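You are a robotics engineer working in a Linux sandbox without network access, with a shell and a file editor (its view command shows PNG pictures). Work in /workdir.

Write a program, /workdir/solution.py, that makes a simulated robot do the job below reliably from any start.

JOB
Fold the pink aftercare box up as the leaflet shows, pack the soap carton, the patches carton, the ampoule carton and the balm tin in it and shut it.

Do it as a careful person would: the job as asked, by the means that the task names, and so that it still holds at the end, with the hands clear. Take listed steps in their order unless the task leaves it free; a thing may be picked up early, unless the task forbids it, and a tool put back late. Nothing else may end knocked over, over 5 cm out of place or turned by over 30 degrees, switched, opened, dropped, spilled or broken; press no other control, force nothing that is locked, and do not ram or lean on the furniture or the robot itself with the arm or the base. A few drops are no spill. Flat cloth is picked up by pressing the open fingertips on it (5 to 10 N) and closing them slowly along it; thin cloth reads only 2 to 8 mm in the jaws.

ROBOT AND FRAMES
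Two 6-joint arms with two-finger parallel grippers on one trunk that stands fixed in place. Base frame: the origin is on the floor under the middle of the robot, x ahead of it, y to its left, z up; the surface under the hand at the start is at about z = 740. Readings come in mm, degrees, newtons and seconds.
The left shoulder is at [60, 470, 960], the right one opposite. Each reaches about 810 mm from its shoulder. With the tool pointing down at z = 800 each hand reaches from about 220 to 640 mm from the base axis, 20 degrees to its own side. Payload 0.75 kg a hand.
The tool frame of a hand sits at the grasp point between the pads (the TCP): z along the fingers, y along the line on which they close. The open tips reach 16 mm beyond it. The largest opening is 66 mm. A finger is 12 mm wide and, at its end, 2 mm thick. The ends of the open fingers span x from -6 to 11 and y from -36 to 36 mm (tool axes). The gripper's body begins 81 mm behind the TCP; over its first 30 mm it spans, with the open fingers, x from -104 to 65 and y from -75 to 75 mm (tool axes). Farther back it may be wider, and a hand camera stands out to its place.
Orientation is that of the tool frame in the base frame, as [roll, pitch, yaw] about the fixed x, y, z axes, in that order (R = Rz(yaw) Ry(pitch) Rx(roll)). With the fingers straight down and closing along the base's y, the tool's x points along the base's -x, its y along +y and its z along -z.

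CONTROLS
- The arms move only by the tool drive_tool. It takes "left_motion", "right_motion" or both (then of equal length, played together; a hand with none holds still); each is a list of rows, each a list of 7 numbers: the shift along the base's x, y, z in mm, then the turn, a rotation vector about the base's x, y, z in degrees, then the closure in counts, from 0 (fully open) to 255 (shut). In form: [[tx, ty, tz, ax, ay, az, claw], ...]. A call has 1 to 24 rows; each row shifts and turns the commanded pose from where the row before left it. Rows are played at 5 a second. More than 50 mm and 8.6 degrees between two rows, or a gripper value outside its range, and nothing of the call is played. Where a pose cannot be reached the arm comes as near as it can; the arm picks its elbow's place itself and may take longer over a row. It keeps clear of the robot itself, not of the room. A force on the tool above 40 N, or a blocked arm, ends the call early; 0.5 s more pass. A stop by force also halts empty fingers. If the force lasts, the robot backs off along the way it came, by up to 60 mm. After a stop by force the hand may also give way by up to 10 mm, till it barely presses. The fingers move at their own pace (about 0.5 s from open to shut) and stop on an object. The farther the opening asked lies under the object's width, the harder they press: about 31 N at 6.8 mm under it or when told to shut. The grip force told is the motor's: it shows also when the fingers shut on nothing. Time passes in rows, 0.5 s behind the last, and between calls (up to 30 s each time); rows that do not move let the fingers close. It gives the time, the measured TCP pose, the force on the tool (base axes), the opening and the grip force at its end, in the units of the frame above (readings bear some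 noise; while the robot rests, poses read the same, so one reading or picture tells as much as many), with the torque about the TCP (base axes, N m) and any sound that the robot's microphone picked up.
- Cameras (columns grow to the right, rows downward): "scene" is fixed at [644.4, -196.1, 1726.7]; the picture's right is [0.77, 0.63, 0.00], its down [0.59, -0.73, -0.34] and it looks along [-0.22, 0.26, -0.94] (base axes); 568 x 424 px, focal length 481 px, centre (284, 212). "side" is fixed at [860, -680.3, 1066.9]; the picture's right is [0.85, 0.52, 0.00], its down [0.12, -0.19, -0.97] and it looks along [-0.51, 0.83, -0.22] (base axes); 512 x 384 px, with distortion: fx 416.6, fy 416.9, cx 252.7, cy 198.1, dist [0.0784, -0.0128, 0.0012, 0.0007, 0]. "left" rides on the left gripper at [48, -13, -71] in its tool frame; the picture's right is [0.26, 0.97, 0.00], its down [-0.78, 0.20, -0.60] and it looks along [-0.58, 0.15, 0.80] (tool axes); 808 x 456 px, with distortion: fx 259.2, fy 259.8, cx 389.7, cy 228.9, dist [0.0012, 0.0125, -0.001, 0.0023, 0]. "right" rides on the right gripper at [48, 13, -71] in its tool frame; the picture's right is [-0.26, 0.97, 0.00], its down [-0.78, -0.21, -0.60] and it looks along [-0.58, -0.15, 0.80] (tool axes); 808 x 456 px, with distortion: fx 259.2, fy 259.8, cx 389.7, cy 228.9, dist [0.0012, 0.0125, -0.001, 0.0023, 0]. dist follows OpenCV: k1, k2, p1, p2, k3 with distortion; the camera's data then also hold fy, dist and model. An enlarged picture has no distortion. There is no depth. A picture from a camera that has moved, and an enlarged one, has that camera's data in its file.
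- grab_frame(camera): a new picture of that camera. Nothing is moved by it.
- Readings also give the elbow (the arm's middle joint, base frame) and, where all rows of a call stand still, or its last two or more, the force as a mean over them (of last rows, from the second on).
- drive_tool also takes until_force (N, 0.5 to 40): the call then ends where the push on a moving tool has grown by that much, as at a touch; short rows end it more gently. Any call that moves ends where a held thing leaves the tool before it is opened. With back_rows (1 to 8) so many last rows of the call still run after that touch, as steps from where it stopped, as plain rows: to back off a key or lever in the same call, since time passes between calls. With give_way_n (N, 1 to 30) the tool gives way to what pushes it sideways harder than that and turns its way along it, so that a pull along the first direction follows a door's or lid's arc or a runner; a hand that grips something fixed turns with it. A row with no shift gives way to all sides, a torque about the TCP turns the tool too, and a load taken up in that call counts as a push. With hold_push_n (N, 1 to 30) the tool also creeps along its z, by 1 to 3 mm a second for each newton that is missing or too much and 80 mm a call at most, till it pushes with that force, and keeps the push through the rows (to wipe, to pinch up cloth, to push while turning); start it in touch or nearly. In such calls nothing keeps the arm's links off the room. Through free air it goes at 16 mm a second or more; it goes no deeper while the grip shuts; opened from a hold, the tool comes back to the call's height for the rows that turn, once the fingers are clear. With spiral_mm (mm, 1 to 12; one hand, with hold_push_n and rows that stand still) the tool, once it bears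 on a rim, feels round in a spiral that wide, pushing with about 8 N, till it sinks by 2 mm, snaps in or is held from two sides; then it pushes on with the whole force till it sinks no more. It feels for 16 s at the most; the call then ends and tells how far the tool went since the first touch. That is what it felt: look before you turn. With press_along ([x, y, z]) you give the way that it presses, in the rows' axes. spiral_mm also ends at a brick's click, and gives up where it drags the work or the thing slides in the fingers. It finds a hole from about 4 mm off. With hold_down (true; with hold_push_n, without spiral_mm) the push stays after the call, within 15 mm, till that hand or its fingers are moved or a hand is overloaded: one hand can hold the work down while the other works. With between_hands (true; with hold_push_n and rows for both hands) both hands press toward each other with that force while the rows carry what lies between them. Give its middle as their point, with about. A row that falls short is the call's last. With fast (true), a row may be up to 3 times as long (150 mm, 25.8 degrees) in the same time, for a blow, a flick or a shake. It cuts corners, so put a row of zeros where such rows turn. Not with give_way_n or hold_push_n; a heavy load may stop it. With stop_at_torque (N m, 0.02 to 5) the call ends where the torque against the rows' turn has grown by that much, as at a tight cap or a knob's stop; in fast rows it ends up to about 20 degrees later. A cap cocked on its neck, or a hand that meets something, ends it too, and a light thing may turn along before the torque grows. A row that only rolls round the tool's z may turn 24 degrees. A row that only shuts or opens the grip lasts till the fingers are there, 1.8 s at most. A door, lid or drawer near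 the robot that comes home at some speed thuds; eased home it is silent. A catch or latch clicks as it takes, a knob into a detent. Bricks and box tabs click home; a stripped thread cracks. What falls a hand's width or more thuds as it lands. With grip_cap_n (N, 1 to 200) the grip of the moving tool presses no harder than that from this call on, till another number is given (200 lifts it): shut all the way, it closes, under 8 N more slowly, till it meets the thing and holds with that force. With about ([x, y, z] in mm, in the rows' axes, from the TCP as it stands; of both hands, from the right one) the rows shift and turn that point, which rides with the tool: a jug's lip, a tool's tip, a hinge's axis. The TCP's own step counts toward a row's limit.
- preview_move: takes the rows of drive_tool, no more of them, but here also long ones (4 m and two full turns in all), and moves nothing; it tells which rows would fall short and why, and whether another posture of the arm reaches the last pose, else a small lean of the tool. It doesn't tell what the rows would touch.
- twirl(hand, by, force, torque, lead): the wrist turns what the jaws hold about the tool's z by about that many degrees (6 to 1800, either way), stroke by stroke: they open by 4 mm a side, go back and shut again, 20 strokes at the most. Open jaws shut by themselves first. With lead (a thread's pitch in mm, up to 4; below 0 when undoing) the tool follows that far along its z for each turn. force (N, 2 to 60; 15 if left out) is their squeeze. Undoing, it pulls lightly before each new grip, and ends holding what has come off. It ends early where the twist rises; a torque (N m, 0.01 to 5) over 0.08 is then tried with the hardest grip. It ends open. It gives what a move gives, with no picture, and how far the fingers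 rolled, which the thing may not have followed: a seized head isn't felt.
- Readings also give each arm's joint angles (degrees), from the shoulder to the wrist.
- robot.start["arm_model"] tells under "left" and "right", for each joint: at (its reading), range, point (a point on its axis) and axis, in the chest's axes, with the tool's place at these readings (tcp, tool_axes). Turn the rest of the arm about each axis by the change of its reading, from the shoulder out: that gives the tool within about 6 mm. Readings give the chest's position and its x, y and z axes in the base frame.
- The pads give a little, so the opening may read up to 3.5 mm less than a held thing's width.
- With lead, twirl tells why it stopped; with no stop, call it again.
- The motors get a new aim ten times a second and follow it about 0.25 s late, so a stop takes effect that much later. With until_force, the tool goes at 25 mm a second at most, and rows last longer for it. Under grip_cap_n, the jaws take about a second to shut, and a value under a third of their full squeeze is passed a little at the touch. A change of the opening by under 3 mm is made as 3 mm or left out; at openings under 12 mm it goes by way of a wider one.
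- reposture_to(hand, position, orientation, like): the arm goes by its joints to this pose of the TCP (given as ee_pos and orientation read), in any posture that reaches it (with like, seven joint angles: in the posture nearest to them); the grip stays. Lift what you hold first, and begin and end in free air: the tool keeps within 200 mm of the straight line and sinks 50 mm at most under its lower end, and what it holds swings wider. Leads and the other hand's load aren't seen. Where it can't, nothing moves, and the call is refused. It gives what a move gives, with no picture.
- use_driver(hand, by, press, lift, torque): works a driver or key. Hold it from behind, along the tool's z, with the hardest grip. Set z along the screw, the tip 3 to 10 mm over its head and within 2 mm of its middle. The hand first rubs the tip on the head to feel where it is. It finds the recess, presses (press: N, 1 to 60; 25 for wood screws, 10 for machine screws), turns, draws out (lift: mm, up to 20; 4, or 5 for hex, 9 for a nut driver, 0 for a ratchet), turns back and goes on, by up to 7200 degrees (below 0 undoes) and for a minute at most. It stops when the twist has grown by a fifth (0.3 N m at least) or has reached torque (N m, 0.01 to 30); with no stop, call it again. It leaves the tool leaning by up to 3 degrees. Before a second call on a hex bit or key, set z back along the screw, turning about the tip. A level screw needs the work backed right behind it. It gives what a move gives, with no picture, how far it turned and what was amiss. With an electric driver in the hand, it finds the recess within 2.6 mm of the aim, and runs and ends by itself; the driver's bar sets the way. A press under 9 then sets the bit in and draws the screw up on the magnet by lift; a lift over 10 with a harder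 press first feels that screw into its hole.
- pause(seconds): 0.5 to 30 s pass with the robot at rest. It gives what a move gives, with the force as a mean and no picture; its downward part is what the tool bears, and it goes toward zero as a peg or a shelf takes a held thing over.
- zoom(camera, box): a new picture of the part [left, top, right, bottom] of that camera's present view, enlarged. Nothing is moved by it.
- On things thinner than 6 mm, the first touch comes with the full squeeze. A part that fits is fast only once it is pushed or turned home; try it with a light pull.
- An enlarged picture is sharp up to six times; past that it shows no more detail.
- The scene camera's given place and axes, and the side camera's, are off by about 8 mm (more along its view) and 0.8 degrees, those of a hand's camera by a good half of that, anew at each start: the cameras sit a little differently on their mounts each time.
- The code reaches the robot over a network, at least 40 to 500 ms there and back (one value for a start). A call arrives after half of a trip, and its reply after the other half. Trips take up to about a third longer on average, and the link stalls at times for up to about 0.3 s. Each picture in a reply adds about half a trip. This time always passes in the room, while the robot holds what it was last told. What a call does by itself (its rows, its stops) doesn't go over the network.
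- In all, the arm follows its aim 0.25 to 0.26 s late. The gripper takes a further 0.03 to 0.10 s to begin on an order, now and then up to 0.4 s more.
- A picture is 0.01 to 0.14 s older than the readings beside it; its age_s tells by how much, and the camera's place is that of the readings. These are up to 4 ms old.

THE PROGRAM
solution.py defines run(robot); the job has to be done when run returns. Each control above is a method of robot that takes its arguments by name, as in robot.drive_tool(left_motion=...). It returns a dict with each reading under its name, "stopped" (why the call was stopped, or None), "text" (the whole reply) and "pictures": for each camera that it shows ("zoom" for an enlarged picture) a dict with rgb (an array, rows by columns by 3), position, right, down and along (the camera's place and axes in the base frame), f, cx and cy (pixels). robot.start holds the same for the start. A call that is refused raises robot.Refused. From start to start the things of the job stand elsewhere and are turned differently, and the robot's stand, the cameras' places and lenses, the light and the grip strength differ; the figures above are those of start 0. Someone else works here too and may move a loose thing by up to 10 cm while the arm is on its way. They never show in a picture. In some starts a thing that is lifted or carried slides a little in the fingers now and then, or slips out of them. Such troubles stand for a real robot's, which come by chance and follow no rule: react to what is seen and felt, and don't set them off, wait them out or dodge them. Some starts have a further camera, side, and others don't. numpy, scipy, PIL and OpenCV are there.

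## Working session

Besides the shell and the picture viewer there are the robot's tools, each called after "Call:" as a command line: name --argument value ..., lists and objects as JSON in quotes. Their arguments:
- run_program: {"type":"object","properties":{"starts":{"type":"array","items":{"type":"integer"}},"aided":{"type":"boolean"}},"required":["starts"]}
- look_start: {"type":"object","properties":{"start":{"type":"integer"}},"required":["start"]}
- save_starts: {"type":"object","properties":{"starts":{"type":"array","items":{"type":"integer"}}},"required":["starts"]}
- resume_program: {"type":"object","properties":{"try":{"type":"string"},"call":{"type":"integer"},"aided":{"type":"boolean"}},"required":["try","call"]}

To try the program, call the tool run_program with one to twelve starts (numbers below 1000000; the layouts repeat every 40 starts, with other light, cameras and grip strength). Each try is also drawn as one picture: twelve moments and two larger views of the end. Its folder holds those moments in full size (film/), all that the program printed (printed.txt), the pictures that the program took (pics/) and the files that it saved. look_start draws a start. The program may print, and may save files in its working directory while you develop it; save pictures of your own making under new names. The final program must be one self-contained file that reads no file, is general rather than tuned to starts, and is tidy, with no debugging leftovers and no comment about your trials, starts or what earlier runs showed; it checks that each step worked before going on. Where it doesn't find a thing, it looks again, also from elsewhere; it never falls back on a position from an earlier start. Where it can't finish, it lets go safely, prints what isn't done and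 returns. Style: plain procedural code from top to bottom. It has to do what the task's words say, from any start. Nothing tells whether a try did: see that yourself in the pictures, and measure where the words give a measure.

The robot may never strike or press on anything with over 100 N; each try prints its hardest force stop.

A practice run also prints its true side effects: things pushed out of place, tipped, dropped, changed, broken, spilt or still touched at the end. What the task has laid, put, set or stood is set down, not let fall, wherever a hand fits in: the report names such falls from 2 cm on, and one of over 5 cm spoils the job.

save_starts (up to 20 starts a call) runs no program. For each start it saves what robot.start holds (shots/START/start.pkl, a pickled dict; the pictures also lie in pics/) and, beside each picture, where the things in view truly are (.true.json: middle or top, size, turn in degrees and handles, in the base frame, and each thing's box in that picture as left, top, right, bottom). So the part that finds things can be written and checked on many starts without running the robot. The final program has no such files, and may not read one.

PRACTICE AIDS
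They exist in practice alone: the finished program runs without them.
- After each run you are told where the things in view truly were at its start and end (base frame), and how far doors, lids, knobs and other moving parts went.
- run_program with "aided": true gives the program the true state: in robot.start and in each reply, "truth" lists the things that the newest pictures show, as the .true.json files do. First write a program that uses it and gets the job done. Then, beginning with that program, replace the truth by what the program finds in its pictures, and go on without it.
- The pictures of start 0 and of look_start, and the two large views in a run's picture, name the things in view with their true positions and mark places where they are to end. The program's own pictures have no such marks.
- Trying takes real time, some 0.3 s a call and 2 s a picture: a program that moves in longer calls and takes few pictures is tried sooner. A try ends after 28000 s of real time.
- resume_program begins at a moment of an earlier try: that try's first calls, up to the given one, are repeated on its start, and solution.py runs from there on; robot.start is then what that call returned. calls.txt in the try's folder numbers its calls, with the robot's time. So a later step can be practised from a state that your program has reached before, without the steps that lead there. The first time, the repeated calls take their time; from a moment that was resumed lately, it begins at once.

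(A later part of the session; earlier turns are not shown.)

```bash
cd /workdir && cat src/mot0.py
```

```text
class Abort(Exception): pass
SAG=np.radians([0,0.15,0.1,0.6,0.55,0]); FRIC=np.radians([0.24,0.8,0.6,0.2,0.2,0.42])
COMP=np.radians([.72,.22,.27,1.5,.62,5]); W={'log':[]}
def grav(M,q):
    p,R,J,P=fk(M,q,True); A=J[3:].T; tau=np.zeros(6)
    for m,c,l in [(0.8,(P[1]+P[2])/2,2),(0.45,(P[2]+P[3])/2,3),(0.45,P[4]*.7+P[3]*.3,4),(0.15,P[5],5),(0.75,p-R[:,2]*115-R[:,0]*10,6)]:
        tau[:l]+=(A[:l]*np.cross((c-P[:l])/1000,[0,0,-9.81*m])).sum(1)
    return tau
def set_box(x,y,yaw): W['Rb']=axis_rot([0,0,1],np.radians(yaw)); W['tb']=np.array([x,y,740.])
def true_pose(h,r=None):
    a=W[h]; r=r or W['r']; q=ik(a['M'],*read_pose(r,h),read_q(r,h))[0]; return fk(a['M'],q+a['dq'])
def tip_off(w,f): return np.array([2.5,f*w/2,16.])
def tip_now(h,f=0):
    p,R=true_pose(h); return W['Rb'].T@(p+R@tip_off(W['r'][h+'_gripper_width'],f)-W['tb'])
def pose(tip,z,x,w=0,f=0,F=(0,0,0)):
    R=W['Rb']@tool(z,x); F=W['Rb']@np.array(F,float); o=R@tip_off(w,f); return (W['tb']+W['Rb']@np.array(tip,float)-o,R,w,np.r_[F/1000,np.cross(o/1000,F)])
def play(aims,**kw):
    import re
    n=max(len(v) for v in aims.values()); k=0
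    while k<n:
        rows={}; m=0
        for h,v in aims.items():
            p0,R0=W[h]['cmd']; rows[h]=[]
            for i in range(k,min(n,k+24)):
                p,R,c=v[min(i,len(v)-1)]; d=np.r_[p-p0,np.degrees(logr(R@R0.T))]; d/=max(1,np.linalg.norm(d[:3])/49,np.linalg.norm(d[3:])/8.5)
                rows[h].append(list(d)+[c]); p0=p0+d[:3]; R0=rotv(np.radians(d[3:]))@R0
            W[h]['cmd']=(p0,R0)
        r=W['r']=W['robot'].drive_tool(**{h+'_motion':v for h,v in rows.items()},**kw); W['n']+=1
        odd(r)
        if r['stopped']:
            LOG('STOP',W['n'],r['stopped'][:80])
            if 'limit' in r['stopped']: raise Abort('force stop')
            for h in rows: W[h]['cmd']=read_pose(r,h); W[h]['lost']=True
            if 'left the tool' not in r['stopped']: return r['stopped']
            k+=max(0,int(re.search(r'row (\d+)',r['stopped']).group(1))-1)
        else: k+=24
def rows_for(h,path,speed,turn=35):
    a=W[h]; M=a['M']; rows=[]
    for p,R,w,F in path:
        p0,R0,w0,F0=a['at']; dr=logr(R@R0.T); n=int(max(np.linalg.norm(p-p0)/speed,np.degrees(np.linalg.norm(dr))/turn,abs(w-w0)/min(120,speed*.7),np.linalg.norm(F[:3]-F0[:3])*100)*5+0.999) or 1
        for k in range(1,n+1):
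            q,e=ik(M,p0+(p-p0)*k/n,rotv(dr*k/n)@R0,a['q'])
            if e>1: raise Abort('unreachable %s %d %s %s'%(h,e,p.round(),np.degrees(q).round()))
            qf=q+COMP*(fk(M,q,True)[2].T@(F0+(F-F0)*k/n))
            a['dir']=np.clip(a['dir']+np.degrees(qf-a.get('qf',a['q']))/0.15,-1,1); a['q']=q; a['qf']=qf
            pc,Rc=fk(M,qf-a['dq']-SAG*grav(M,q)+FRIC*a['dir'])
            if 'check' in W: W['check'](h,q,w0+(w-w0)*k/n)
            rows.append((pc,Rc,a.get('claw') or int(round(255*min(1,1-(w0+(w-w0)*k/n-a.get('squeeze',0))/66)))))
        a['at']=(p,R,w,F)
    return rows
def go(speed=120,kw={},**paths):
    return play({h:rows_for(h,p if isinstance(p,list) else [p],speed) for h,p in paths.items()},**kw)
def snap(tag,cams=('side',),c=(0,0,25),size=170):
    out={}
    for cam in cams:
        sd=W['cams'][cam]
        if W.get('dry'): continue
        if cam in('left','right'): z=W['robot'].grab_frame(camera=cam); pic=z['pictures'][cam]
        else:
            d=W['tb']+W['Rb']@np.array(c,float)-sd['position']; D=d@sd['along']; u=sd['f']*(d@sd['right'])/D+sd['cx']; v=sd['f']*(d@sd['down'])/D+sd['cy']; w=size*sd['f']/D
            H,Wd=sd['rgb'].shape[:2]
            z=W['robot'].zoom(camera=cam,box=[max(0,int(u-w)),max(0,int(v-w*.75)),min(Wd,int(u+w)),min(H,int(v+w*.75))])
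        W['n']+=1
        for t in z.get('truth',[]):
            if 'now' in t: out[''.join(w[0] for w in t['name'].split()[3:]) if t['name'][-3:]!='lid' else 'lid']=round(t['now'])
            elif t['name']=='pink aftercare box': out['box']=t['centre']+[t['yaw'],t['tilt']]
    r=W['r']; LOG(tag,W['n'],{k:v for k,v in out.items() if v},*[(h[0],tip_now(h,W[h].get('f',0)).round(1).tolist(),r[h+'_wrist_force']) for h in('left','right')])
    return out
def LOG(*a): print(*a,file=open('log.txt','a'))
def mark(tag):
    pickle.dump({k:v for k,v in W.items() if k!='robot'},open(f'st_{tag}.pkl','wb')); LOG('MARK',tag,W['n'])
def begin(robot,dq):
    S=robot.start; W.update(robot=robot,r=S,n=0,cams=S['pictures'])
    for h,s in (('left',1),('right',-1)):
        M=make_model(S,h); p=np.array([330,250*s,1000.]); R=tool([0,0,-1],[-1,0,0])
        W['r']=robot.reposture_to(hand=h,position=list(p),orientation=[180,0,180]); W['n']+=1
        W[h]=dict(M=M,cmd=(p,R),at=(p,R,66,np.zeros(6)),q=ik(M,p,R,read_q(W['r'],h))[0],dq=np.radians(dq[h]),dir=np.zeros(6))
def resume(robot,blob):
    import base64,zlib
    W.update(pickle.loads(zlib.decompress(base64.b64decode(blob)))); W['robot']=robot
DQ5={'left':[-0.3,0,0.3,0.8,-0.7,-2.7],'right':[0,-0.2,0.7,0.9,-1.3,1.0]}

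def box_truth(dry=None):
    if W.get('dry'): return dry and set_box(*dry)
    z=W['robot'].grab_frame(camera='side'); W['n']+=1
    b=[t for t in z['truth'] if t['name']=='pink aftercare box'][0]; set_box(b['centre'][0],b['centre'][1],b['yaw']); LOG('box',b['centre'],b['yaw'])
def drag(h,at,d,z=(0,0,-1),x=(-1,0,0),F=12):
    at=np.array(at,float); u=unit(d)*F*0.4; tb=W['tb']+W['Rb']@[*d,0]
    go(**{h:[pose([*at,75],z,x),pose([*at,15],z,x)]})
    go(30,**{h:[pose([*at,3],z,x),pose([*at,3],z,x,F=(0,0,-F))]}); at=at+d
    go(40,**{h:[pose([*at,3],z,x,F=(u[0],u[1],-F))]})
    go(**{h:[pose([*at,3],z,x),pose([*at,75],z,x)]}); W['tb']=tb; box_truth()

def toward(h,tip,b):
    u=W['Rb'].T@(W['tb']-[60,470 if h=='left' else -470,740])+tip; u[2]=0; u=unit(u); b=np.radians(b)
    return u*np.sin(b)-[0,0,np.cos(b)],-u
def pin(h,at,b,F=14,zx=None,top=2.5):
    tip=np.array([*at,top+5*np.sin(np.radians(b))]); z,x=zx or toward(h,tip,b); W[h]['f']=0
    go(**{h:[pose(tip+[0,0,80],z,x),pose(tip+[0,0,12],z,x)]}); go(25,**{h:[pose(tip,z,x),pose(tip,z,x,F=(0,0,-F))]}); W[h]['pin']=(pose(tip,z,x),pose(tip+[0,0,90],z,x))
def unpin(h): go(**{h:list(W[h]['pin'])})
def park(h,x=330,y=250,z=1000): go(200,**{h:(np.array([x,y*(1 if h=='left' else -1),z],float),tool([0,0,-1],[-1,0,0]),W[h]['at'][2],np.zeros(6))})
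def run(robot):
    try: main(robot)
    except Abort as e: print(e); LOG(e)
def shift2(x,y,yaw,N=11):
    at={'right':np.array([20,-10,5.]),'left':np.array([0,190,2.5])}; zx={'right':toward('right',at['right'],28),'left':toward('left',at['left'],0)}
    def P(h,up=0,F=(0,0,0)): return pose(at[h]+[0,0,up],*zx[h],F=F)
    go(left=P('left',80)); go(**{h:[P(h,80),P(h,12)] for h in at}); go(25,**{h:[P(h),P(h,0,(0,0,-N))] for h in at})
    R0,t0=W['Rb'],W['tb']; y0=np.degrees(np.arctan2(R0[1,0],R0[0,0])); paths={h:[] for h in at}; n=int(max(abs(yaw-y0)/3,np.hypot(x-t0[0],y-t0[1])/8))+2
    set_box(x,y,yaw); d={h:W['Rb'].T@(W['tb']-t0)+at[h]-W['Rb'].T@R0@at[h] for h in at}; a=np.radians(yaw-y0)+1e-6
    F={h:0.4*N*d[h]/np.hypot(np.linalg.norm(d[h]),a*100)+s*0.4*N*a*100/np.hypot(np.linalg.norm(d[h]),a*100)*np.array([0.9,0,0])+[0,0,-N] for h,s in(('right',1),('left',-1))}
    for k in [0,0,0]+list(np.linspace(0,1,n)):
        set_box(t0[0]+(x-t0[0])*k,t0[1]+(y-t0[1])*k,y0+(yaw-y0)*k)
        for h in at: paths[h].append(P(h,0,F[h]))
    go(100,**paths); go(**{h:[P(h),P(h,80)] for h in at}); box_truth()
def pincher(h,hinge,d,xs,lean=0):
    """pose maker: inner tip a inside the hinge, hand tilted by t (outer finger rises)"""
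    d=np.array([*d,0.]); x=np.cross([0,0,1],d)*xs; R0=tool([0,0,-1],x); f=-int(np.sign(R0[:,1]@d)); W[h]['f']=f; R0=R0@axis_rot([0,1,0],np.radians(lean))
    def P(t,w,N=0,a=7,up=0):
        R=axis_rot(np.cross(d,[0,0,1]),np.radians(t))@R0; return pose(np.array([*hinge,2.5+up])-a*d,R[:,2],R[:,0],w,f,(0,0,-N))
    return P,f
def wait(s):
    r=W['robot'].pause(seconds=s); W['n']+=1; odd(r)
def width_for(th,t,a,L=49.7):
    th,t=np.radians([th,t]); e=np.array([L*np.cos(th)+1.2*np.sin(th)+a,L*np.sin(th)-1.2*np.cos(th)-1.3])
    w=e@[np.cos(t),np.sin(t)]-0.105*(e@[-np.sin(t),np.cos(t)])
    if e@[-np.sin(t),np.cos(t)]>0: w=max(w,(a*np.sin(th)+1.2+1.3*np.cos(th))/np.sin(th-t))
    return w
def G(h): LOG('   grip',W['r'][h+'_gripper_width'],W['r'][h+'_grip_force'])
def vtouch(h,P,f,a=7,w=64):
    g=lambda v,p,**k: go(v,k,**{h:p})
    g(120,[P(3,w,0,a,20),P(3,w,0,a,8)]); g(20,[P(3,w,0,a),P(3,w,12,a)]); zi=tip_now(h,f)[2]; e1=tip_now(h,-f)[2]-zi-w*np.sin(np.radians(3))
    g(20,[P(-2.3,w,12,a),P(-7,w,12,a,5.3)]); zo=tip_now(h,-f)[2]; e2=zo-tip_now(h,f)[2]+w*np.sin(np.radians(7))
    t=np.degrees((zo-zi-(e1+e2)/2)/w)-0.5; LOG('V',round(zi,1),round(zo,1),round(e1,1),round(e2,1),round(t,1)); return t
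def catch(h,P,f,L,a=7,top=48,hold=4,N=20):
    A=W[h]; g=lambda v,p,**k: go(v,k,**{h:p}); w=min(65,L+a+6); travel(h,P(3,w,0,a,90))
    t=vtouch(h,P,f,a,w)+0.4
    g(20,[P(t,w,N,a)]); A['claw']=255
    g(100,[P(t,L+a,N,a)]*3+[P(t+3.5*k/6,L+a,N,a) for k in range(1,7)],grip_cap_n=8); G(h)
    g(100,[P(top,L+a-3,N,a)]); wait(hold); G(h); A['claw']=0; LOG('s1',truth())
    g(40,[P(top,66,10,a),P(top,66,0,a,8),P(5,66,0,a,8)]); resync(h); tr=truth(); LOG('rel',tr,W['tb'][:2]); return tr
def stroke(h,P,f,L,a,th0,goal,hold=5,cap=11,N=20,top=44,t0=2):
    A=W[h]; g=lambda v,p,**k: go(v,k,**{h:p}); wd=lambda: W['r'][h+'_gripper_width'] if not W.get('dry') else A['at'][2]
    g(60,[P(t0+2,66,0,a,8)]); g(25,[P(t0+2,66,0,a),P(t0,66,N,a)])
    w0=min(65,width_for(th0,t0,a,L)); ar=a
    if W.get('dbg'): snap('down',('side',h),W['dbg'],80)
    if th0<50: A['squeeze']=8; g(35,[P(t0,w0,N,a)]*4,grip_cap_n=8); G(h); ar=a+(wd()-w0 if wd()>w0-5.5 and th0<40 else 0)
    if th0>=40: th0+=8
    hh=L*np.sin(np.radians(th0-t0))-ar*np.sin(np.radians(t0)); path=[]; top=min(top,np.degrees(np.arcsin(min(1,0.65*L/ar)))); r=ar*np.sin(np.radians(top))
    for th in np.linspace(th0,goal,int((goal-th0)/9)+2):
        x=np.radians(th); t=max([t0]+[t for t in np.arange(t0,top,0.5) if L*np.sin(x-np.radians(t))-ar*np.sin(np.radians(t))>=max(min(hh,22),hh-0.6*(th-th0)) or th-t>90])
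        if th>90+top: t=min(t,1+np.degrees(np.arctan2(r*np.sin(x)-1.2*np.cos(x)-1.3,ar+r*np.cos(x)+1.2*np.sin(x))))
        path.append((th,t,width_for(th,t,ar,L)))
    done=path[:1]; out=[]
    while len(done)<len(path):
        k=len(done); part=[p for p in path[k:] if p[2]>path[k-1][2]-9] or path[k:k+1]; done+=part
        A['squeeze']=5 if part[0][0]-part[0][1]<52 else 1
        g(60,[P(t,w,N,a) for th,t,w in part],grip_cap_n=8 if part[0][0]<105 else cap); th,t,w=part[-1]; out.append((round(th),round(t),round(w),wd(),W['r'][h+'_grip_force'],round(W['r'][h+'_wrist_force'][2])))
        if W.get('dbg'): snap(str(out[-1]),('side',h),W['dbg'],80)
        if wd()>w+4: g(60,[P(t,wd(),N,a)]); break
    LOG(round(ar,1),out); wait(hold); LOG('s',truth(),W['tb'][:2]); A['squeeze']=0
    g(40,[P(t,66,10,a),P(t,66,0,a,8),P(5,66,0,a,8)]); resync(h); tr=truth(); LOG('rel',tr,W['tb'][:2]); return tr
def flat_fold(h,name,hinge,d,xs,L,goal,a=7,ln=0,N=21):
    P,f=pincher(h,hinge,d,xs,ln); W[h]['C']=(*hinge,25); th=catch(h,P,f,L,a,N=N).get(name,28)
    for i in range(3):
        a=min(L*0.72 if goal<145 else L+4,58-L*np.cos(np.radians(th))); top=min(goal,75+a*2*49.7/L)
        th=stroke(h,P,f,L,a,th,top,N=N).get(name,0.6*(top-3))
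        if top==goal and th>0.6*goal-8: break
    go(**{h:P(5,66,0,a,90)})
def truth(box=(150,110,420,280)):
    if W.get('dry'): return {}
    z=W['robot'].zoom(camera='side',box=list(box)); W['n']+=1; out={}
    for t in z['truth']:
        if 'now' in t and not any(t['name'].endswith(k) for k in W.get('skip',())): out[''.join(w[0] for w in t['name'].split()[3:]) if t['name'][-5:]!='x lid' else 'lid']=round(t['now'])
        elif t['name']=='pink aftercare box': set_box(t['centre'][0],t['centre'][1],t['yaw'])
    return {k:v for k,v in out.items() if v}
def recentre(h,x,y,at=(0,20),tol=6):
    for i in range(3):
        t=W['Rb'].T@(np.array([x,y,740])-W['tb'])
        if np.linalg.norm(t)<tol: break
        z,xx=toward(h,np.array([*at,0.]),0); W[h]['at']=W[h]['at']; drag(h,at,t[:2],z,xx)
def resync(h,force=False):
    a=W[h]
    if a.pop('lost',False) or force:
        p,R=a['cmd']; W['r']=W['robot'].reposture_to(hand=h,position=list(p),orientation=list(Rot.from_matrix(R).as_euler('xyz',degrees=True)),like=W['r'][h+'_joint angles']); W['n']+=1
def lean(bx,by):
    return unit([np.tan(np.radians(bx)),np.tan(np.radians(by)),-1])
def ear(h,sx,sy,bx=(4,-14),by=(8,20),goal=130,z=14,r=45,w=30):
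    x=(0,-1,0); f=sx*int(np.sign(tool([0,0,-1],x)[0,1])); W[h]['f']=f
    def P(e,F=0,up=0):
        k=np.clip((e-60)/70,0,1); k2=np.clip(e/70,0,1); zz=lean(-sx*(bx[0]+(bx[1]-bx[0])*k),-sy*(by[0]+(by[1]-by[0])*k2)); c,s=np.cos(np.radians(e)),np.sin(np.radians(e))
        u=np.array([-sx*s,sy*c,0]); n=np.array([sx*c,sy*s,0])
        pts=np.array([[i*(5+.32*d),f*(0.1*d,2+.47*d)[j],-d] for d in (0,30) for i in (-1,1) for j in (0,1)])@tool(zz,x).T
        return pose(np.array([sx*88.5,sy*63.3,z+up])+r*u+(1.2-(pts@n).min())*n,zz,x,w,f,-F*n)
    C=(sx*60,sy*60,25)
    go(**{h:[P(-18,0,70),P(-18)]}); go(40,**{h:[P(0),P(20,1),P(40,1.5),P(60,1.5)]}); LOG('e60',truth()); go(40,**{h:[P(75,2),P(90,2)]}); LOG('e90',truth())
    go(40,**{h:[P(e,2) for e in np.linspace(90,goal,4)[1:]]}); wait(5); LOG('egoal',truth())
    go(60,**{h:[P(e) for e in (110,90,70,55)]+[P(55,0,70)]}); resync(h); LOG('rel',truth(),W['tb'][:2])
def settle(x,y,yaw,tol=7):
    for i in range(4):
        y0=np.degrees(np.arctan2(W['Rb'][1,0],W['Rb'][0,0]))
        if abs(y0-yaw)<3 and np.hypot(*(W['tb'][:2]-[x,y]))<tol: break
        shift2(x,y,yaw)
    park('right')
def front_geo(phi,T,r):
    d=lambda a: np.array([-np.cos(np.radians(a)),np.sin(np.radians(a))])
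    return np.array([-66.5,1.2])+51.2*d(phi)+6.8*d((phi+T)/2)+r*d(T)+1.2*d(T-90)
def front_up(h='right',x0=8,T0=18):
    x=(-1,0,0); f=-int(np.sign(tool([0,0,-1],x)[1,1])); W[h]['f']=f; C=(0,-70,35)
    def P(phi,T,b=16,F=0,w=30,d=(0,0)):
        t=np.radians(b+6); up=np.array([-np.sin(t),np.cos(t)]); k=np.clip((T-(b+60))/30,0,1)
        p=(front_geo(phi,T,48.5)-11*up)*(1-k)+k*front_geo(phi,T,38)+d
        return pose([x0,*p],lean(0,b),x,w,f,F*np.array([0,np.sin(np.radians(T)),np.cos(np.radians(T))]))
    go(**{h:[P(0,T0,d=(-10,70)),P(0,T0,d=(-10,10))]}); go(30,**{h:[P(0,T0,d=(-10,0)),P(0,T0,d=(1,0))]}); LOG('touch',truth())
    go(40,**{h:[P(T*0.45-8*(1-T/90),T,F=1.5) for T in (30,45,60,75,90)]}); LOG('T90',truth())
    go(40,**{h:[P(min(88,T*0.45),T,F=2.5) for T in (110,130,150,170)]}); wait(5); LOG('T170',truth())
    go(60,**{h:[P(min(88,T*0.45),T) for T in (150,130,110)]+[P(50,110,d=(-15,40))]}); resync(h); tr=truth(); LOG('rel',tr,W['tb'][:2]); return tr
def front_roll(phi0,T0,h='right',x0=8):
    x=(-1,0,0); f=int(np.sign(tool([0,0,-1],x)[1,1])); W[h]['f']=f; C=(0,-70,35)
    def P(phi,T,b=10,F=0,w=66,d=(0,0),r=36,down=0):
        p=front_geo(phi,T,r)+d; return pose([x0,*p],lean(0,b),x,w,f,F*np.array([0,np.sin(np.radians(T)),np.cos(np.radians(T))])-[0,0,down])
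    def L(tag): LOG(tag,truth(),tip_now(h,f).round(1),W['r'][h+'_wrist_force'],W['r'][h+'_gripper_width'],W['r'][h+'_grip_force'])
    go(**{h:[P(phi0,T0,16,d=(-15,40)),P(phi0,T0,16,d=(-12,4))]})
    go(40,**{h:[P(np.interp(T,(T0,195),(phi0,84)),T,np.interp(T,(130,200),(16,8)),F=3) for T in np.linspace(T0+10,195,6)]}); L('T195'); wait(2); L('T195')
    wf=lambda T,r=36: front_geo(90,T,r)[0]+68
    go(30,**{h:[P(86,210,6,4,wf(210)+6)]}); L('held'); mark('held')
    for T in (225,240,255):
        go(30,dict(grip_cap_n=10),**{h:[P(90,T,2,2,wf(T)+4,down=10)]}); L(T)
    snap('',('side',),C,110); mark('deep'); W[h]['claw']=255
    for cap in (10,20,30):
        go(20,dict(grip_cap_n=cap),**{h:[P(90,270,2,0,9,down=8)]*8}); L('pinch')
    snap('',('side',h),C,110); wait(4); W[h]['claw']=0
    go(30,**{h:[P(90,270,2,0,40,(15,0)),P(90,270,8,0,40,(15,70))]}); resync(h); LOG('rel',truth(),W['tb'][:2]); snap('',('side',h),C,130)

def odd(r):
    o=[l[:110] for l in r.get('text','').split('\n') if l and not l.startswith(('clock','left_','right_','chest','right joints','left joints','truth'))]
    if o and not W.get('dry'): LOG('  TEXT',W['n'],o[:2])
def hold_front(down=12,x0=8):
    h='right'; x=(-1,0,0); W[h]['f']=0
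    P=lambda z,d=0,w=30: pose([x0,-63,z],lean(0,2),x,w,0,(0,0,-d))
    go(**{h:[P(80)]}); go(60,**{h:[P(22)]}); W[h]['claw']=255
    go(30,dict(grip_cap_n=25),**{h:[P(22,0,9)]*7}); go(30,**{h:[P(22,down,9)]}); G(h); W[h]['hold']=(P(22,0,9),P(22),P(85))
def let_front():
    a,b,c=W['right']['hold']; go(30,right=a); W['right']['claw']=0; go(60,right=[b]*5+[c]); resync('right')
def carry(x,y,yaw,down=12,x0=8):
    P=lambda z,d=0,w=30: pose([x0,-63,z],lean(0,2),(-1,0,0),w,0,(0,0,-d))
    go(30,right=P(22,0,9)); set_box(x,y,yaw); go(40,right=[P(22,0,9),P(22,down,9)]); W['right']['hold']=(P(22,0,9),P(22),P(85)); truth(); LOG('carried',W['tb'],np.degrees(logr(W['Rb'])[2]))
def posture(h,p,R):
    M=W[h]['M']; best=None
    for q3 in (0,-1.2,1.2):
        for q5 in (-2,0,2):
            q,e=ik(M,p,R,[0.7,0.5,1.6,q3,1.0,q5]); c=e*100+abs(q[3])+abs(q[5])*.3+(q[4]<0)*5
            if best is None or c<best[0]: best=(c,q)
    return best[1]
def travel(h,target):
    a=W[h]; q0=a['q']; q1=posture(h,*target[:2]); n=int(np.abs(q1-q0).max()/0.1)+2
    go(200,**{h:[(*fk(a['M'],q0+(q1-q0)*k/n),target[2],np.zeros(6)) for k in range(1,n+1)]})
def dirv(a): return np.array([0,np.cos(np.radians(a)),np.sin(np.radians(a))])
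def lid_geo(b,T,r,out=0): return np.array([0,66.5,1.2])+51*dirv(b)+r*dirv(T)+out*dirv(T-90)
def back_up(lf,h='left',top=62):
    W[h]['f']=0
    def P(T,w,out=0):
        F=T*0.87+lf; return pose(lid_geo(0.58*T,T,123.2)+(24+out)*dirv(F),-dirv(F-T*0.1),(-1,0,0),w)
    travel(h,P(0,30,70)); go(60,**{h:P(0,30)}); W[h]['claw']=255; go(30,dict(grip_cap_n=15),**{h:[P(0,3)]*4}); G(h)
    go(60,**{h:[P(T,3) for T in np.linspace(0,top,8)]}); wait(4); LOG('up',truth(),W['tb'][:2])
    go(60,**{h:[P(T,3) for T in np.linspace(top,35,4)]}); W[h]['claw']=0; go(60,**{h:[P(35,30)]*5+[P(35,30,60)]}); resync(h); tr=truth(); LOG('rel',tr,W['tb'][:2]); return tr
def lid_pose(b,T,F=0,d=(0,0,0)):
    ln=np.clip(113-T,22,48); z=lean(0,-ln); r=np.interp(T,(100,150),(85,92)); nrm=np.array([0,np.cos(np.radians(ln)),-np.sin(np.radians(ln))])
    return pose(lid_geo(b,T,r,1.2+max(0,(123-r)*np.tan(np.radians(108-ln-T)))*(T<100))+5*nrm*np.sign(nrm@dirv(T-90))+d,z,(0,-1,0),0,0,F*dirv(T+90))
def lid_push(b0,T0,Ts,B,h='left'):
    P=lid_pose; W[h]['f']=0; back=45*dirv(max(T0,35)-15)
    go(**{h:[(W[h]['at'][0]+[0,0,50],*W[h]['at'][1:])]}); travel(h,P(b0,T0,d=back+(0,15,110))); go(**{h:[P(b0,T0,d=back+(0,15,-5)),P(b0,T0,d=8*dirv(T0-90))]})
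    for part in Ts:
        go(50,**{h:[P(B(T),T,1.5) for T in part]}); wait(1); tr=truth2(); LOG(part[-1],tr,W['tb'][:2],tip_now(h).round(1),W['r'][h+'_wrist_force'])
        if part[-1] in (108,140,160,180): snap('',('side',),(0,0,60),170)
        if abs(tr.get('bw',0)+tr.get('lid',0)-part[-1])>25 and not W.get('dry'): raise Abort('lost lid')
def back_push(b0,T0,h='left'):
    B=lambda T: np.interp(T,(T0,108),(b0,64)); lid_push(b0,T0,((T0,50,60,70),(80,90,100,108)),B); wait(4)
    go(60,**{h:[lid_pose(B(T),T) for T in (95,80,65,55)]+[lid_pose(B(55),55,d=(0,55,20)),lid_pose(B(55),55,d=(0,55,120))]}); tr=truth2(); LOG('rel',tr); return tr
def corner(T,b=90,F=0,d=(0,0,0)):
    x=(-1,0,0); f=-int(np.sign(tool([0,0,-1],x)[1,1])); W['left']['f']=f; ln=np.interp(T,(50,100,143,160,180),(40,46,51,41,28)); r=np.interp(T,(95,135),(85,48))
    p=lid_geo(b,T,r,2.5+max(0,(123-r)*np.tan(np.radians(115-ln-T)))*(T<100)); w=min(66,(68.5-lid_geo(90,max(T,137),48,2.5)[1])/np.cos(np.radians(ln)))
    return pose(p+d,lean(0,-ln),x,w,f,F*dirv(T+90))
def tuck(T,ph,out=0,r=30,F=0):
    z=lean(0,30); p=lid_geo(90,T,123.2)+r*dirv(T+ph)+(1.2+out)*dirv(T+ph-90); n=dirv(T+ph+90); e=dirv(30); k=np.clip((n@e)/0.3,-1,1)
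    return pose(p-5*e*k,z,(0,-1,0),24,0,F*n)
def shut(b0,T0,ph,h='left',ln=35):
    x=(1,0,0); f=int(np.sign(tool([0,0,-1],x)[1,1])); W['right']['f']=0
    S=lambda y,z: pose([0,y,z],lean(0,30),(0,-1,0),24); P=corner; C=(0,0,70)
    travel('right',S(-95,100)); go(right=[S(-90,34)]); go(30,right=S(-73,34))
    B=lambda T: np.interp(T,(T0,110,130),(b0,78,90)); back=np.array([0,32,0])
    travel(h,P(T0,b0,d=back+(0,0,100))); go(**{h:[P(T0,b0,d=back+(0,0,5)),P(T0,b0,d=8*dirv(T0-90))]})
    for part in ((T0,60,70,80,90,100),(110,120,130,137,143)):
        go(50,**{h:[P(T,B(T),1.5) for T in part if T>=T0]}); wait(1); snap(part[-1],('side',),C,150)
    mark('corner'); go(right=[S(-115,50),tuck(143,ph,30,70),tuck(143,ph,20)]); snap('over',('side',),C,150)
    go(40,right=[tuck(143,ph)]+[tuck(143,p,F=(p-50)/12) for p in np.linspace(ph,100,5)]); snap('bent',('side',),C,150)
    go(40,left=[P(T,F=3.5) for T in (150,156,161)],right=[tuck(T,p,F=5) for T,p in((148,104),(153,108),(158,109))]); snap('158',('side',),C,150)
    go(40,left=[P(T,F=4.5) for T in (165,169)],right=[tuck(T,p,r=r,F=5) for T,p,r in((162,106,28),(166,102,22))]); snap('166',('side',),C,150)
    go(60,right=[tuck(166,102,15,22),tuck(166,102,50,0)]); snap('off',('side',),C,150); mark('in')
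    go(30,left=[P(T,F=5) for T in (172,176,180)]+[P(182,F=12)]); wait(4); snap('down',('side',),C,150); mark('down')
    go(30,**{h:[P(180),P(180,d=(0,5,30))]}); go(**{h:P(180,d=(0,5,130))}); LOG('rel',truth2()); wait(10); snap('',('side',),C,150)
def reflap(b,T,lf,to,h='left'):
    P=lambda F,w,out=0: pose(lid_geo(b,T,123.2)+(24+out)*dirv(F),-dirv(F),(-1,0,0),w)
    travel(h,P(T+lf,30,70)); go(60,**{h:P(T+lf,30)}); W[h]['claw']=255; go(30,dict(grip_cap_n=15),**{h:[P(T+lf,3)]*4}); G(h)
    go(60,**{h:[P(T+a,3) for a in np.linspace(lf,to,6)]}); LOG('bent',truth2()); wait(5); LOG('bent',truth2())
    go(60,**{h:[P(T+a,3) for a in np.linspace(to,to+20,3)]}); W[h]['claw']=0; go(60,**{h:[P(T+to+20,30)]*5+[P(T+to+20,30,60)]}); resync(h); LOG('rel',truth2())
def truth2():
    if W.get('dry'): return {}
    a=truth(); z=W['robot'].zoom(camera='scene',box=[130,60,440,330]); W['n']+=1
    for t in z['truth']:
        if t['name'].endswith('back wall'): W['bw']=round(t['now'])
        if t['name'].endswith('box lid'): a['lid']=round(t['now'])
        if t['name'].endswith(('carton','tin')): W.setdefault('items',{})[t['name'].split()[0]]=t['centre']+[t['yaw']]
    if not any(t['name'].endswith('back wall') for t in z['truth']) and 'bw' not in a:
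        l=[t for t in z['truth'] if t['name'].endswith('box lid')]
        if l: T=np.degrees(np.arcsin(np.clip((l[0]['centre'][2]-741.2)/np.abs(51+61.6*np.exp(1j*np.radians(a['lid']))),-1,1))); c=W['Rb'].T@(l[0]['centre']-W['tb']); W['bw']=round(np.degrees(np.arctan2(c[2]-1.2,c[1]-66.5)-np.angle(51+61.6*np.exp(1j*np.radians(a['lid'])))))
    a.setdefault('bw',W.get('bw',0)); return a
def base_pose(tip,z,x,w=0,F=(0,0,0)):
    Rb,tb=W['Rb'],W['tb']; set_box(0,0,0); p=pose(tip,z,x,w,0,F); W['Rb'],W['tb']=Rb,tb; return p
def rake(name,wd,H,pull,N=3):
    x,y,z,yaw=W['items'][name]; R=axis_rot([0,0,1],np.radians(yaw)); p0=np.array([x,y,8+H])+R@[0,wd/2+11,0]; u=p0-[60,-470,p0[2]]; d=np.linalg.norm(u); u/=d
    def P(s,up=0,F=0):
        b=np.arcsin(max(0.3,(d-s*0.5-582)/221)); return base_pose(p0-R[:,1]*s+[0,0,up-11/np.tan(b+0.31)],u*np.sin(b)-[0,0,np.cos(b)],-R[:,1],30,(0,0,-F))
    travel('right',P(0,70)); go(right=P(0,14)); go(20,right=[P(0),P(0,0,N)]); LOG('press',W['r']['right_wrist_force'],true_pose('right')[0]); snap('',('right',))
    go(50,right=[P(s,0,N) for s in np.linspace(0,pull,6)[1:]]); LOG(W['r']['right_wrist_force'],true_pose('right')[0])
    go(40,right=[P(pull),P(pull-6,15)]); go(right=P(pull-6,80)); truth2(); LOG(W['items'][name])
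def shift_tin(d):
    x,y,z,yaw=W['items']['balm']; R=axis_rot([0,0,1],np.radians(yaw)); h='right'
    P=lambda up,w,s=(0,0),F=0: base_pose(np.array([x,y,8+8+up])+R@[*s,0],R@lean(0,6),-R[:,1],w,(0,0,-F))
    travel(h,P(70,60)); go(80,right=P(0,60)); W[h]['claw']=255; go(60,dict(grip_cap_n=10),right=[P(0,46)]*6); G(h)
    go(60,right=[P(8,46),P(8,46,d)]); go(20,right=P(0,46,d,2)); W[h]['claw']=0; go(40,right=[P(0,56,d)]*5+[P(70,56,d)]); resync(h); truth2(); LOG(W['items']['balm'])
def pack(name,wd,at,turn=0,op=4,tilt=0):
    x,y,z,yaw=W['items'][name]; h='right'; yb=np.degrees(logr(W['Rb'])[2]); yaw=yb if name=='balm' else yaw; R=axis_rot([0,0,1],np.radians(yaw-turn))
    P=lambda up,w: base_pose([x,y,8+8+up],axis_rot([0,0,1],np.radians(yaw))@lean(0,tilt),-R[:,0],w)
    travel(h,P(70,wd+14)); go(80,right=P(0,wd+14)); W[h]['claw']=255; go(60,dict(grip_cap_n=10),right=[P(0,wd)]*6); G(h)
    xx=axis_rot([0,0,1],np.radians(-turn))@[-1,0,0]; Q=lambda up,w,F=0: pose([*at,2.5+8+up],lean(0,tilt),xx,w,0,(0,0,-F))
    go(right=[P(62,wd),Q(66,wd)]); go(60,right=Q(8,wd)); go(20,right=Q(0,wd,2)); W[h]['claw']=0; go(40,right=[Q(0,wd+op)]*5); G(h); go(60,right=Q(80,wd+op)); resync(h)
    truth2(); it=W['items'][name]; LOG(name,(W['Rb'].T@(it[:3]-W['tb'])).round(),it[3],W['tb'])
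```

```bash
cd /workdir && cat tools/dbg.py tools/build.py tools/dry.py tools/show.py tools/vt.py tools/util.py tools/last.py; ls runs | tail -12; ls exp
```

```text
# ---- dev harness
import pickle,sys,base64,zlib
DBG=dict(n=0,truth=[],looks=[]); FIRST,LAST,BLOB=0,99,None; WATCH=True
SHORT={n:''.join(w[0] for w in n.split()) for n in NAMES[1:]}; SHORT.update(lid='lid',flap='fl')
def LOG(*a): print(*a,file=open('log.txt','a'))
def r1(v,k=1): return np.round(np.asarray(v,float),k).tolist()
def truth_of(T):
    out={}
    for t in T or []:
        n=t['name'].replace('pink aftercare box ','').replace('lid wing','wing').replace('lid flap','flap')
        if 'now' in t and n in SHORT: out[n]=t['now']
        elif t['name']=='pink aftercare box': out['box']=t
        elif t['name'].endswith(('carton','tin','board')): out[t['name'].split()[0]]=t
    return out
class Spy:
    def __init__(s,r): s.r=r; s.start=r.start; s.Refused=r.Refused
    def __getattr__(s,k):
        def f(**kw):
            DBG['n']+=1
            try: z=getattr(s.r,k)(**kw)
            except s.Refused as e: LOG('  REFUSED',DBG['n'],str(e)[:150]); raise
            if z.get('pictures'): DBG['truth']=truth_of(z.get('truth')); DBG['pic']=DBG['n']
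            else:
                o=[l[:130] for l in z.get('text','').split('\n') if l and not l.startswith(('clock','left_','right_','chest','truth')) and 'left the tool' not in l]
                if o: LOG('  TEXT',DBG['n'],o[:2])
            return z
        return f
def peek(tag='',zoom=None,size=150):
    """truth from the fixed cameras, and maybe a close side picture"""
    if not WATCH or DBG.get('dry'): return
    T={}
    for cam in ('side',) if 'side' in DBG['cams'] else ('scene',):
        sd=DBG['cams'][cam]; d=in_base(state['box'],np.array(zoom or (0,40,30),float))-sd['position']; D=d@sd['along']; u=sd['f']*(d@sd['right'])/D+sd['cx']; v=sd['f']*(d@sd['down'])/D+sd['cy']; w=(size if zoom else 260)*sd['f']/D
        state['robot'].zoom(camera=cam,box=[max(0,int(u-w)),max(0,int(v-w*.75)),min(sd['size'][1],int(u+w)),min(sd['size'][0],int(v+w*.75))]); T.update(DBG['truth'])
    b=T.get('box'); LOG('   ~',tag,DBG['n'],' '.join(f'{SHORT[k]}{v:.0f}' for k,v in T.items() if k in SHORT and abs(v)>2),b and r1(b['centre'][:2]+[b['yaw'],b['tilt']],0))
_see_box,_look,_hand_view=see_box,look,hand_view
def see_box(view,doubt,*a):
    fit=DBG['fit']=_see_box(view,doubt,*a); DBG['searches']+=1; return fit
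def look(hand,doubt=None,still=False):
    rec=dict(hand=hand,doubt=doubt or {},box=state['box'],angles=dict(state['angles']),estimate=state['estimate'].copy(),mount=arms[hand]['mount'],model=arms[hand]['model'],calibrated=state['calibrated'],covariance=state['covariance'].copy(),still=still)
    DBG['searches']=0; ok=_look(hand,doubt,still); fit=DBG['fit']; T=DBG['truth']; b=T.get('box')
    rec.update(n=DBG['pic'],truth=T,ok=ok,readings={k:v for k,v in state['readings'].items() if k.startswith(hand)}); DBG['looks'].append(rec); pickle.dump(DBG['looks'],open('looks.pkl','wb'))
    f=sys._getframe(1)
    while f.f_code.co_name in('approach','<genexpr>','<lambda>','wrapped'): f=f.f_back
    A=fit['angles']; show=[k for k in A if k in (doubt or {}) or abs(A[k]-T.get(k,A[k]))>5]
    LOG(' look',DBG['pic'],f.f_code.co_name,hand[0],'' if ok else 'FAILED','wide'*(DBG['searches']>1),f"{fit['found']}/{fit['share']:.2f}/{fit['sure']:.1f}",r1([*state['box'][1][:2],yaw_of(state['box'][0])],0),
        'err',b and r1([*(state['box'][1][:2]-b['centre'][:2]),yaw_of(state['box'][0])-b['yaw']],0),'nudge',r1(abs(state['estimate'][NUDGES[hand]]).max()),' '.join(f"{SHORT[k]}={A[k]:.0f}({T.get(k,np.nan):.0f})" for k in show))
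    return ok
def logged(name,after=None):
    g=globals()[name]
    def wrapped(*a,**k):
        r=g(*a,**k); LOG('  ',name,DBG['n'],*[r1(x) if isinstance(x,float) else x for x in a if isinstance(x,(str,int,float))],'->',r1(r) if isinstance(r,float) else r if isinstance(r,(bool,int)) else '',after(*a) if after else ''); return r
    globals()[name]=wrapped
for n_ in ('level_tilt','catch_edge','bend_panel','slide_blank'): logged(n_)
_wait=wait
def wait(s):
    _wait(s)
    if s>=2: peek(sys._getframe(1).f_code.co_name)
_print=print
def print(*a,**k):
    if 'file' in k: return _print(*a,**k)
    LOG('PRINT',DBG['n'],*a); _print(*a)
def mark(k):
    pickle.dump((k,DBG['n'],DBG['cams'],{a:b for a,b in state.items() if a not in('robot','readings')},{h:{a:(tuple(b) if a=='aim' else b) for a,b in arms[h].items()} for h in HANDS},{a:b for a,b in state['readings'].items() if a!='pictures'}),open(f'st_{k}.pkl','wb'))
def run(robot):
    robot=Spy(robot); first=FIRST
    if BLOB:
        first,DBG['n'],DBG['cams'],s,a,r=pickle.loads(zlib.decompress(base64.b64decode(BLOB))); state.update(s,robot=robot,readings=r); arms.update(a)
        for h in HANDS: arms[h]['aim']=Pose(*arms[h]['aim'])
    else:
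        DBG['cams']={c:{**{k:v for k,v in p.items() if k!='rgb'},'size':p['rgb'].shape} for c,p in robot.start['pictures'].items()}; start_up(robot)
    for k,(name,step) in list(enumerate(STEPS))[first:LAST+1]:
        LOG('STEP',k,name,'call',DBG['n'],'t',round(state['readings']['clock'])); mark(k)
        if not attempt(name,step): LOG('GAVE UP'); return
        if k==0: LOG('  offsets',r1(state['estimate'][:12]))
    LOG('END call',DBG['n'],'t',round(state['readings']['clock'])); mark(k+1); peek('end')
# usage: build.py [final] [last=N] [from=runs/X/st_K.pkl] [nowatch] [extra.py ...] -> solution.py
import sys,glob,zlib,base64,pickle
src=''.join(open(f).read() for f in sorted(glob.glob('/workdir/prog/[a-z]_*.py'))); A=sys.argv[1:]
if 'final' not in A:
    src+='\n'+open('/workdir/tools/dbg.py').read()
    for a in A:
        if a.startswith('last='): src+='LAST=%s\n'%a[5:]
        elif a=='nowatch': src+='WATCH=False\n'
        elif a.startswith('from='): b=open(a[5:],'rb').read(); src+='BLOB=%r\n'%base64.b64encode(zlib.compress(b)); print('resume at call',pickle.loads(b)[1])
        else: src+=open(a).read()
open('/workdir/solution.py','w').write(src)
# dry run of the program: reach, wrist pitch, clearances. usage: dry.py [x y yaw] [noise]
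import sys,glob,os,pickle,numpy as np
from scipy.spatial.distance import cdist
os.chdir('/tmp')
for f_ in sorted(glob.glob('/workdir/prog/[a-z]_*.py')): exec(open(f_).read())
exec(open('/workdir/tools/body.py').read())
A_=[float(a) for a in sys.argv[1:]]; START=A_[:3] or (338,89,-21); NOISE=A_[3] if len(A_)>3 else 0; rng=np.random.default_rng(int(A_[4]) if len(A_)>4 else 0)
cur={}; worst={}; LIM=dict(pitch=12,elbow=20,table=12,plat=15,lim=8,hands=22,body=8,fly=10); where=['']
def box_points():
    fr=panel_frames(state['angles']); return np.vstack([placed(fr,EDGE_PANEL,EDGE_PLACE),placed(fr,FACE_PANEL,FACE_PLACE)])@state['box'][0].T+state['box'][1]
def check(h,q,w,flying):
    p,R,J,P=chain(arms[h]['model'],q); b=BODY[h]@R.T+p; f=finger_points(w)@R.T+p; arm=np.linspace(P[2],P[4],12); a=np.vstack([b,f]); cur[h]=(a,arm); rg=arms[h]['model']['range']
    m={'pitch':abs(np.degrees(q[4])),'elbow':np.degrees(q[2]),'table':b[:,2].min()-740,'plat':np.hypot(np.maximum(a[:,0]-190,0),np.maximum(a[:,2]-833,0)).min(),'lim':np.degrees(np.minimum(q-rg[:,0],rg[:,1]-q).min())}
    if 'box' in state:
        B=box_points()[::2]; m['body']=cdist(b[::2],B).min()
        if flying: m['fly']=cdist(f,B).min()
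    o=cur.get('left' if h=='right' else 'right')
    if o: m['hands']=min(cdist(a[::2],o[0][::2]).min(),cdist(a,o[1]).min()-30,cdist(arm,o[0]).min()-30,cdist(arm,o[1]).min()-60)
    for k,v in m.items():
        if v<LIM[k]: key=(where[0],h[0],k); worst[key]=min(worst.get(key,1e9),round(v))
_cf=commands_for
def commands_for(hand,path,speed,rows=None):
    names=[]; f=sys._getframe(1)
    while f and f.f_code.co_name!='<module>': names.append(f.f_code.co_name); f=f.f_back
    where[0]='<'.join([n for n in names if n[0]!='<' and n not in('go','attempt')][:3]); q=arms[hand]['q']; w=arms[hand]['aim'].width
    out=_cf(hand,path,speed,rows); M=arms[hand]['model']
    for p,R,c in out[::-1][::2][::-1]:
        q=solve_joints(M,p,R,q)[0]; check(hand,q,max(66*(1-c/255),path[-1].width if path[-1].squeeze else 0),'travel' in names)
    return out
SAG*=0; YIELD*=0; FRICTION*=0; CALLS=[0]
class Fake:
    start=pickle.load(open('/workdir/shots/5/start.pkl','rb')); Refused=KeyError
    def drive_tool(s,**k): CALLS[0]+=1; return {**s.start,'stopped':None}
    reposture_to=pause=drive_tool
def read_joints(hand): return arms[hand]['q'] if 'q' in arms[hand] else posture(hand,Pose(*arms[hand]['sent'],0,0,0))[0]
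_reading=reading
def reading(hand,name): return arms[hand]['aim'].width if name=='gripper_width' else 10 if name=='grip_force' else _reading(hand,name)
def hand_view(hand): return None
def fit_mount(hand,view): return True
def look(hand,doubt=None,still=False):
    CALLS[0]+=2
    if 'seen' not in state: state.update(seen=1,box=flat_frame(*START))
    return True
if os.path.exists('/workdir/tools/dry_extra.py'): exec(open('/workdir/tools/dry_extra.py').read())
start_up(Fake())
for name,step in STEPS:
    try: step()
    except Trouble as e: print('TROUBLE',name,where[0],e); break
    if worst: print(name,CALLS[0],' | '.join(f'{k[0]} {k[1]} {k[2]}={v}' for k,v in worst.items()))
    worst.clear()
print('calls',CALLS[0])
# show.py run_dir n1 n2 ... : replays looks offline with the present vision code -> /tmp/a.png
exec(open('/workdir/tools/vt.py').read())
SHORT={n:''.join(w[0] for w in n.split()) for n in NAMES[1:]}; SHORT.update(lid='lid',flap='fl')
def replay(d,rec):
    h=rec['hand']; pic=util.load(glob.glob(f"{d}/pics/{rec['n']:03d}_{h}.png")[0]); got={}
    class Rb:
        def grab_frame(s,camera): return {'pictures':{camera:pic}}
        def pause(s,seconds): return rec['readings']
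    state.update(robot=Rb(),readings=rec['readings'],box=rec['box'],angles=dict(rec['angles']),estimate=rec['estimate'].copy(),covariance=rec['covariance'].copy(),calibrated=rec['calibrated'])
    arms[h]=dict(model=rec['model'],mount=rec['mount']); g=globals(); sb=g['see_box']
    def spy(view,*a): got['view']=view; got.setdefault('fits',[]).append(sb(view,*a)); return got['fits'][-1]
    g['see_box']=spy
    try: ok=look(h,rec['doubt'],rec['still'])
    finally: g['see_box']=sb
    fit=got['fits'][-1 if ok else 0]; T=rec['truth']; b=T.get('box'); A=fit['angles']
    err=np.array([*(state['box'][1][:2]-b['centre'][:2]),yaw_of(state['box'][0])-b['yaw']]) if b and ok else np.zeros(3)
    line=f"{d[-11:]} {rec['n']} {h[0]} {'ok' if ok else 'FAIL'} {len(got['fits'])} {fit['found']}/{fit['share']:.2f}/{fit['sure']:.1f} err {err.round(1).tolist()} "+' '.join(f"{SHORT[k]}={A[k]:.0f}({T.get(k,np.nan):.0f})~{fit['spread'][k]:.1f}" for k in A if k in rec['doubt'] or abs(A[k]-T.get(k,A[k]))>5)
    return ok,got['view'],fit,err,line
if __name__=='__main__' and len(sys.argv)>1:
    ims=[]
    for a in sys.argv[1:]:
        if '_' in a: d='/workdir/runs/'+a; L={r['n']:r for r in pickle.load(open(d+'/looks.pkl','rb'))}; continue
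        ok,v,fit,err,line=replay(d,L[int(a)]); print(line); ims.append(draw(v,fit))
    util.sheet(ims,'/tmp/a.png',2 if len(ims)<5 else 3,1.0 if len(ims)<5 else 0.66)
# vision test helpers
import sys,glob,json,pickle,time; sys.path.insert(0,'/workdir/tools')
import util
for f in sorted(glob.glob('/workdir/prog/[a-z]_*.py')): exec(open(f).read())
def axes(p): return orthonormal([p['right'],p['down'],p['along']])
def draw(view,fit):
    im=view['rgb'].copy(); im[view['open']==0]//=2; im[...,2][view['open']==0]+=60
    pts,pix,n,pan=box_edges(view,fit['box'],panel_frames(fit['angles']))
    if len(pts):
        off,drop=find_steps(view['pink'],view['open'],pix,n,3)
        for p,o,d in zip(pix,off,drop): cv2.circle(im,(int(p[0]+.5),int(p[1]+.5)),2,(0,140,0) if d>.15 and abs(o)<2 else (0,0,255),-1)
    return im
FLAT={n:0. for n in NAMES[1:]}
import json, numpy as np, cv2
from PIL import Image
def load(path):
    p=json.load(open(path.replace('.png','.json')))
    p={k:(np.array(v,float) if isinstance(v,list) else v) for k,v in p.items()}
    p['rgb']=np.array(Image.open(path).convert('RGB'))
    return p
def project(p,P):
    P=np.asarray(P,float); d=P-p['position']
    z=d@p['along']; x=d@p['right']/z; y=d@p['down']/z
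    if 'dist' in p:
        k1,k2,p1,p2,k3=p['dist']; r2=x*x+y*y; g=1+k1*r2+k2*r2*r2+k3*r2**3
        x,y=x*g+2*p1*x*y+p2*(r2+2*x*x), y*g+p1*(r2+2*y*y)+2*p2*x*y
    return np.stack([p['f']*x+p['cx'],p.get('fy',p['f'])*y+p['cy']],-1)
def rectify(p,c,yaw,xr,yr,s,z=742):
    a=np.radians(yaw); X,Y=np.meshgrid(np.arange(xr[0],xr[1],1/s),np.arange(yr[1],yr[0],-1/s))
    P=np.stack([c[0]+np.cos(a)*X-np.sin(a)*Y,c[1]+np.sin(a)*X+np.cos(a)*Y,0*X+z],-1)
    uv=project(p,P).astype(np.float32)
    im=cv2.remap(p['rgb'],uv[...,0],uv[...,1],cv2.INTER_CUBIC)
    h,w=p['rgb'].shape[:2]
    return im,(uv[...,0]>2)&(uv[...,0]<w-3)&(uv[...,1]>2)&(uv[...,1]<h-3)
def sheet(files,out,cols=3,scale=1.0):
    ims=[Image.open(f).convert('RGB') if isinstance(f,str) else Image.fromarray(f) for f in files]
    w=max(i.width for i in ims);h=max(i.height for i in ims)
    im=Image.new('RGB',(w*cols,h*((len(ims)+cols-1)//cols)))
    for i,f in enumerate(ims): im.paste(f,((i%cols)*w,(i//cols)*h))
    if scale!=1: im=im.resize((int(im.width*scale),int(im.height*scale)),Image.LANCZOS)
    im.save(out)
# usage: last.py [cols] [scale] [first] [last] -> prints log, sheet of pics in /tmp/a.png
import sys,glob,os; sys.path.insert(0,'/workdir/tools')
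from util import *
d=sorted(glob.glob('/workdir/runs/*'))[-1]; print(d)
if os.path.exists('/tmp/a.png'): os.remove('/tmp/a.png')
if os.path.exists(d+'/log.txt'): print(open(d+'/log.txt').read())
a=sys.argv[1:]
def wide(f):
    j=json.load(open(f.replace('.png','.json'))); return 'side' in f or ('zoom' in f and j['f']<900)
fs=[f for f in sorted(glob.glob(d+'/pics/*.png')) if '/000_' not in f and (len(a)<5 or a[4] in f) and not wide(f)]
fs=fs[int(a[2]) if len(a)>2 else 0:int(a[3]) if len(a)>3 else None]
if fs: sheet(fs,'/tmp/a.png',int(a[0]) if a else 4,float(a[1]) if len(a)>1 else 0.7)
051_start5
052_start5
053_start5
054_start1
054_start2
054_start3
054_start5
054_start6
055_start0
055_start3
055_start5
055_start6
cal.py
caldata.pkl
e1.py
e2.py
e3.py
e4.py
e5.py
e6.py
```

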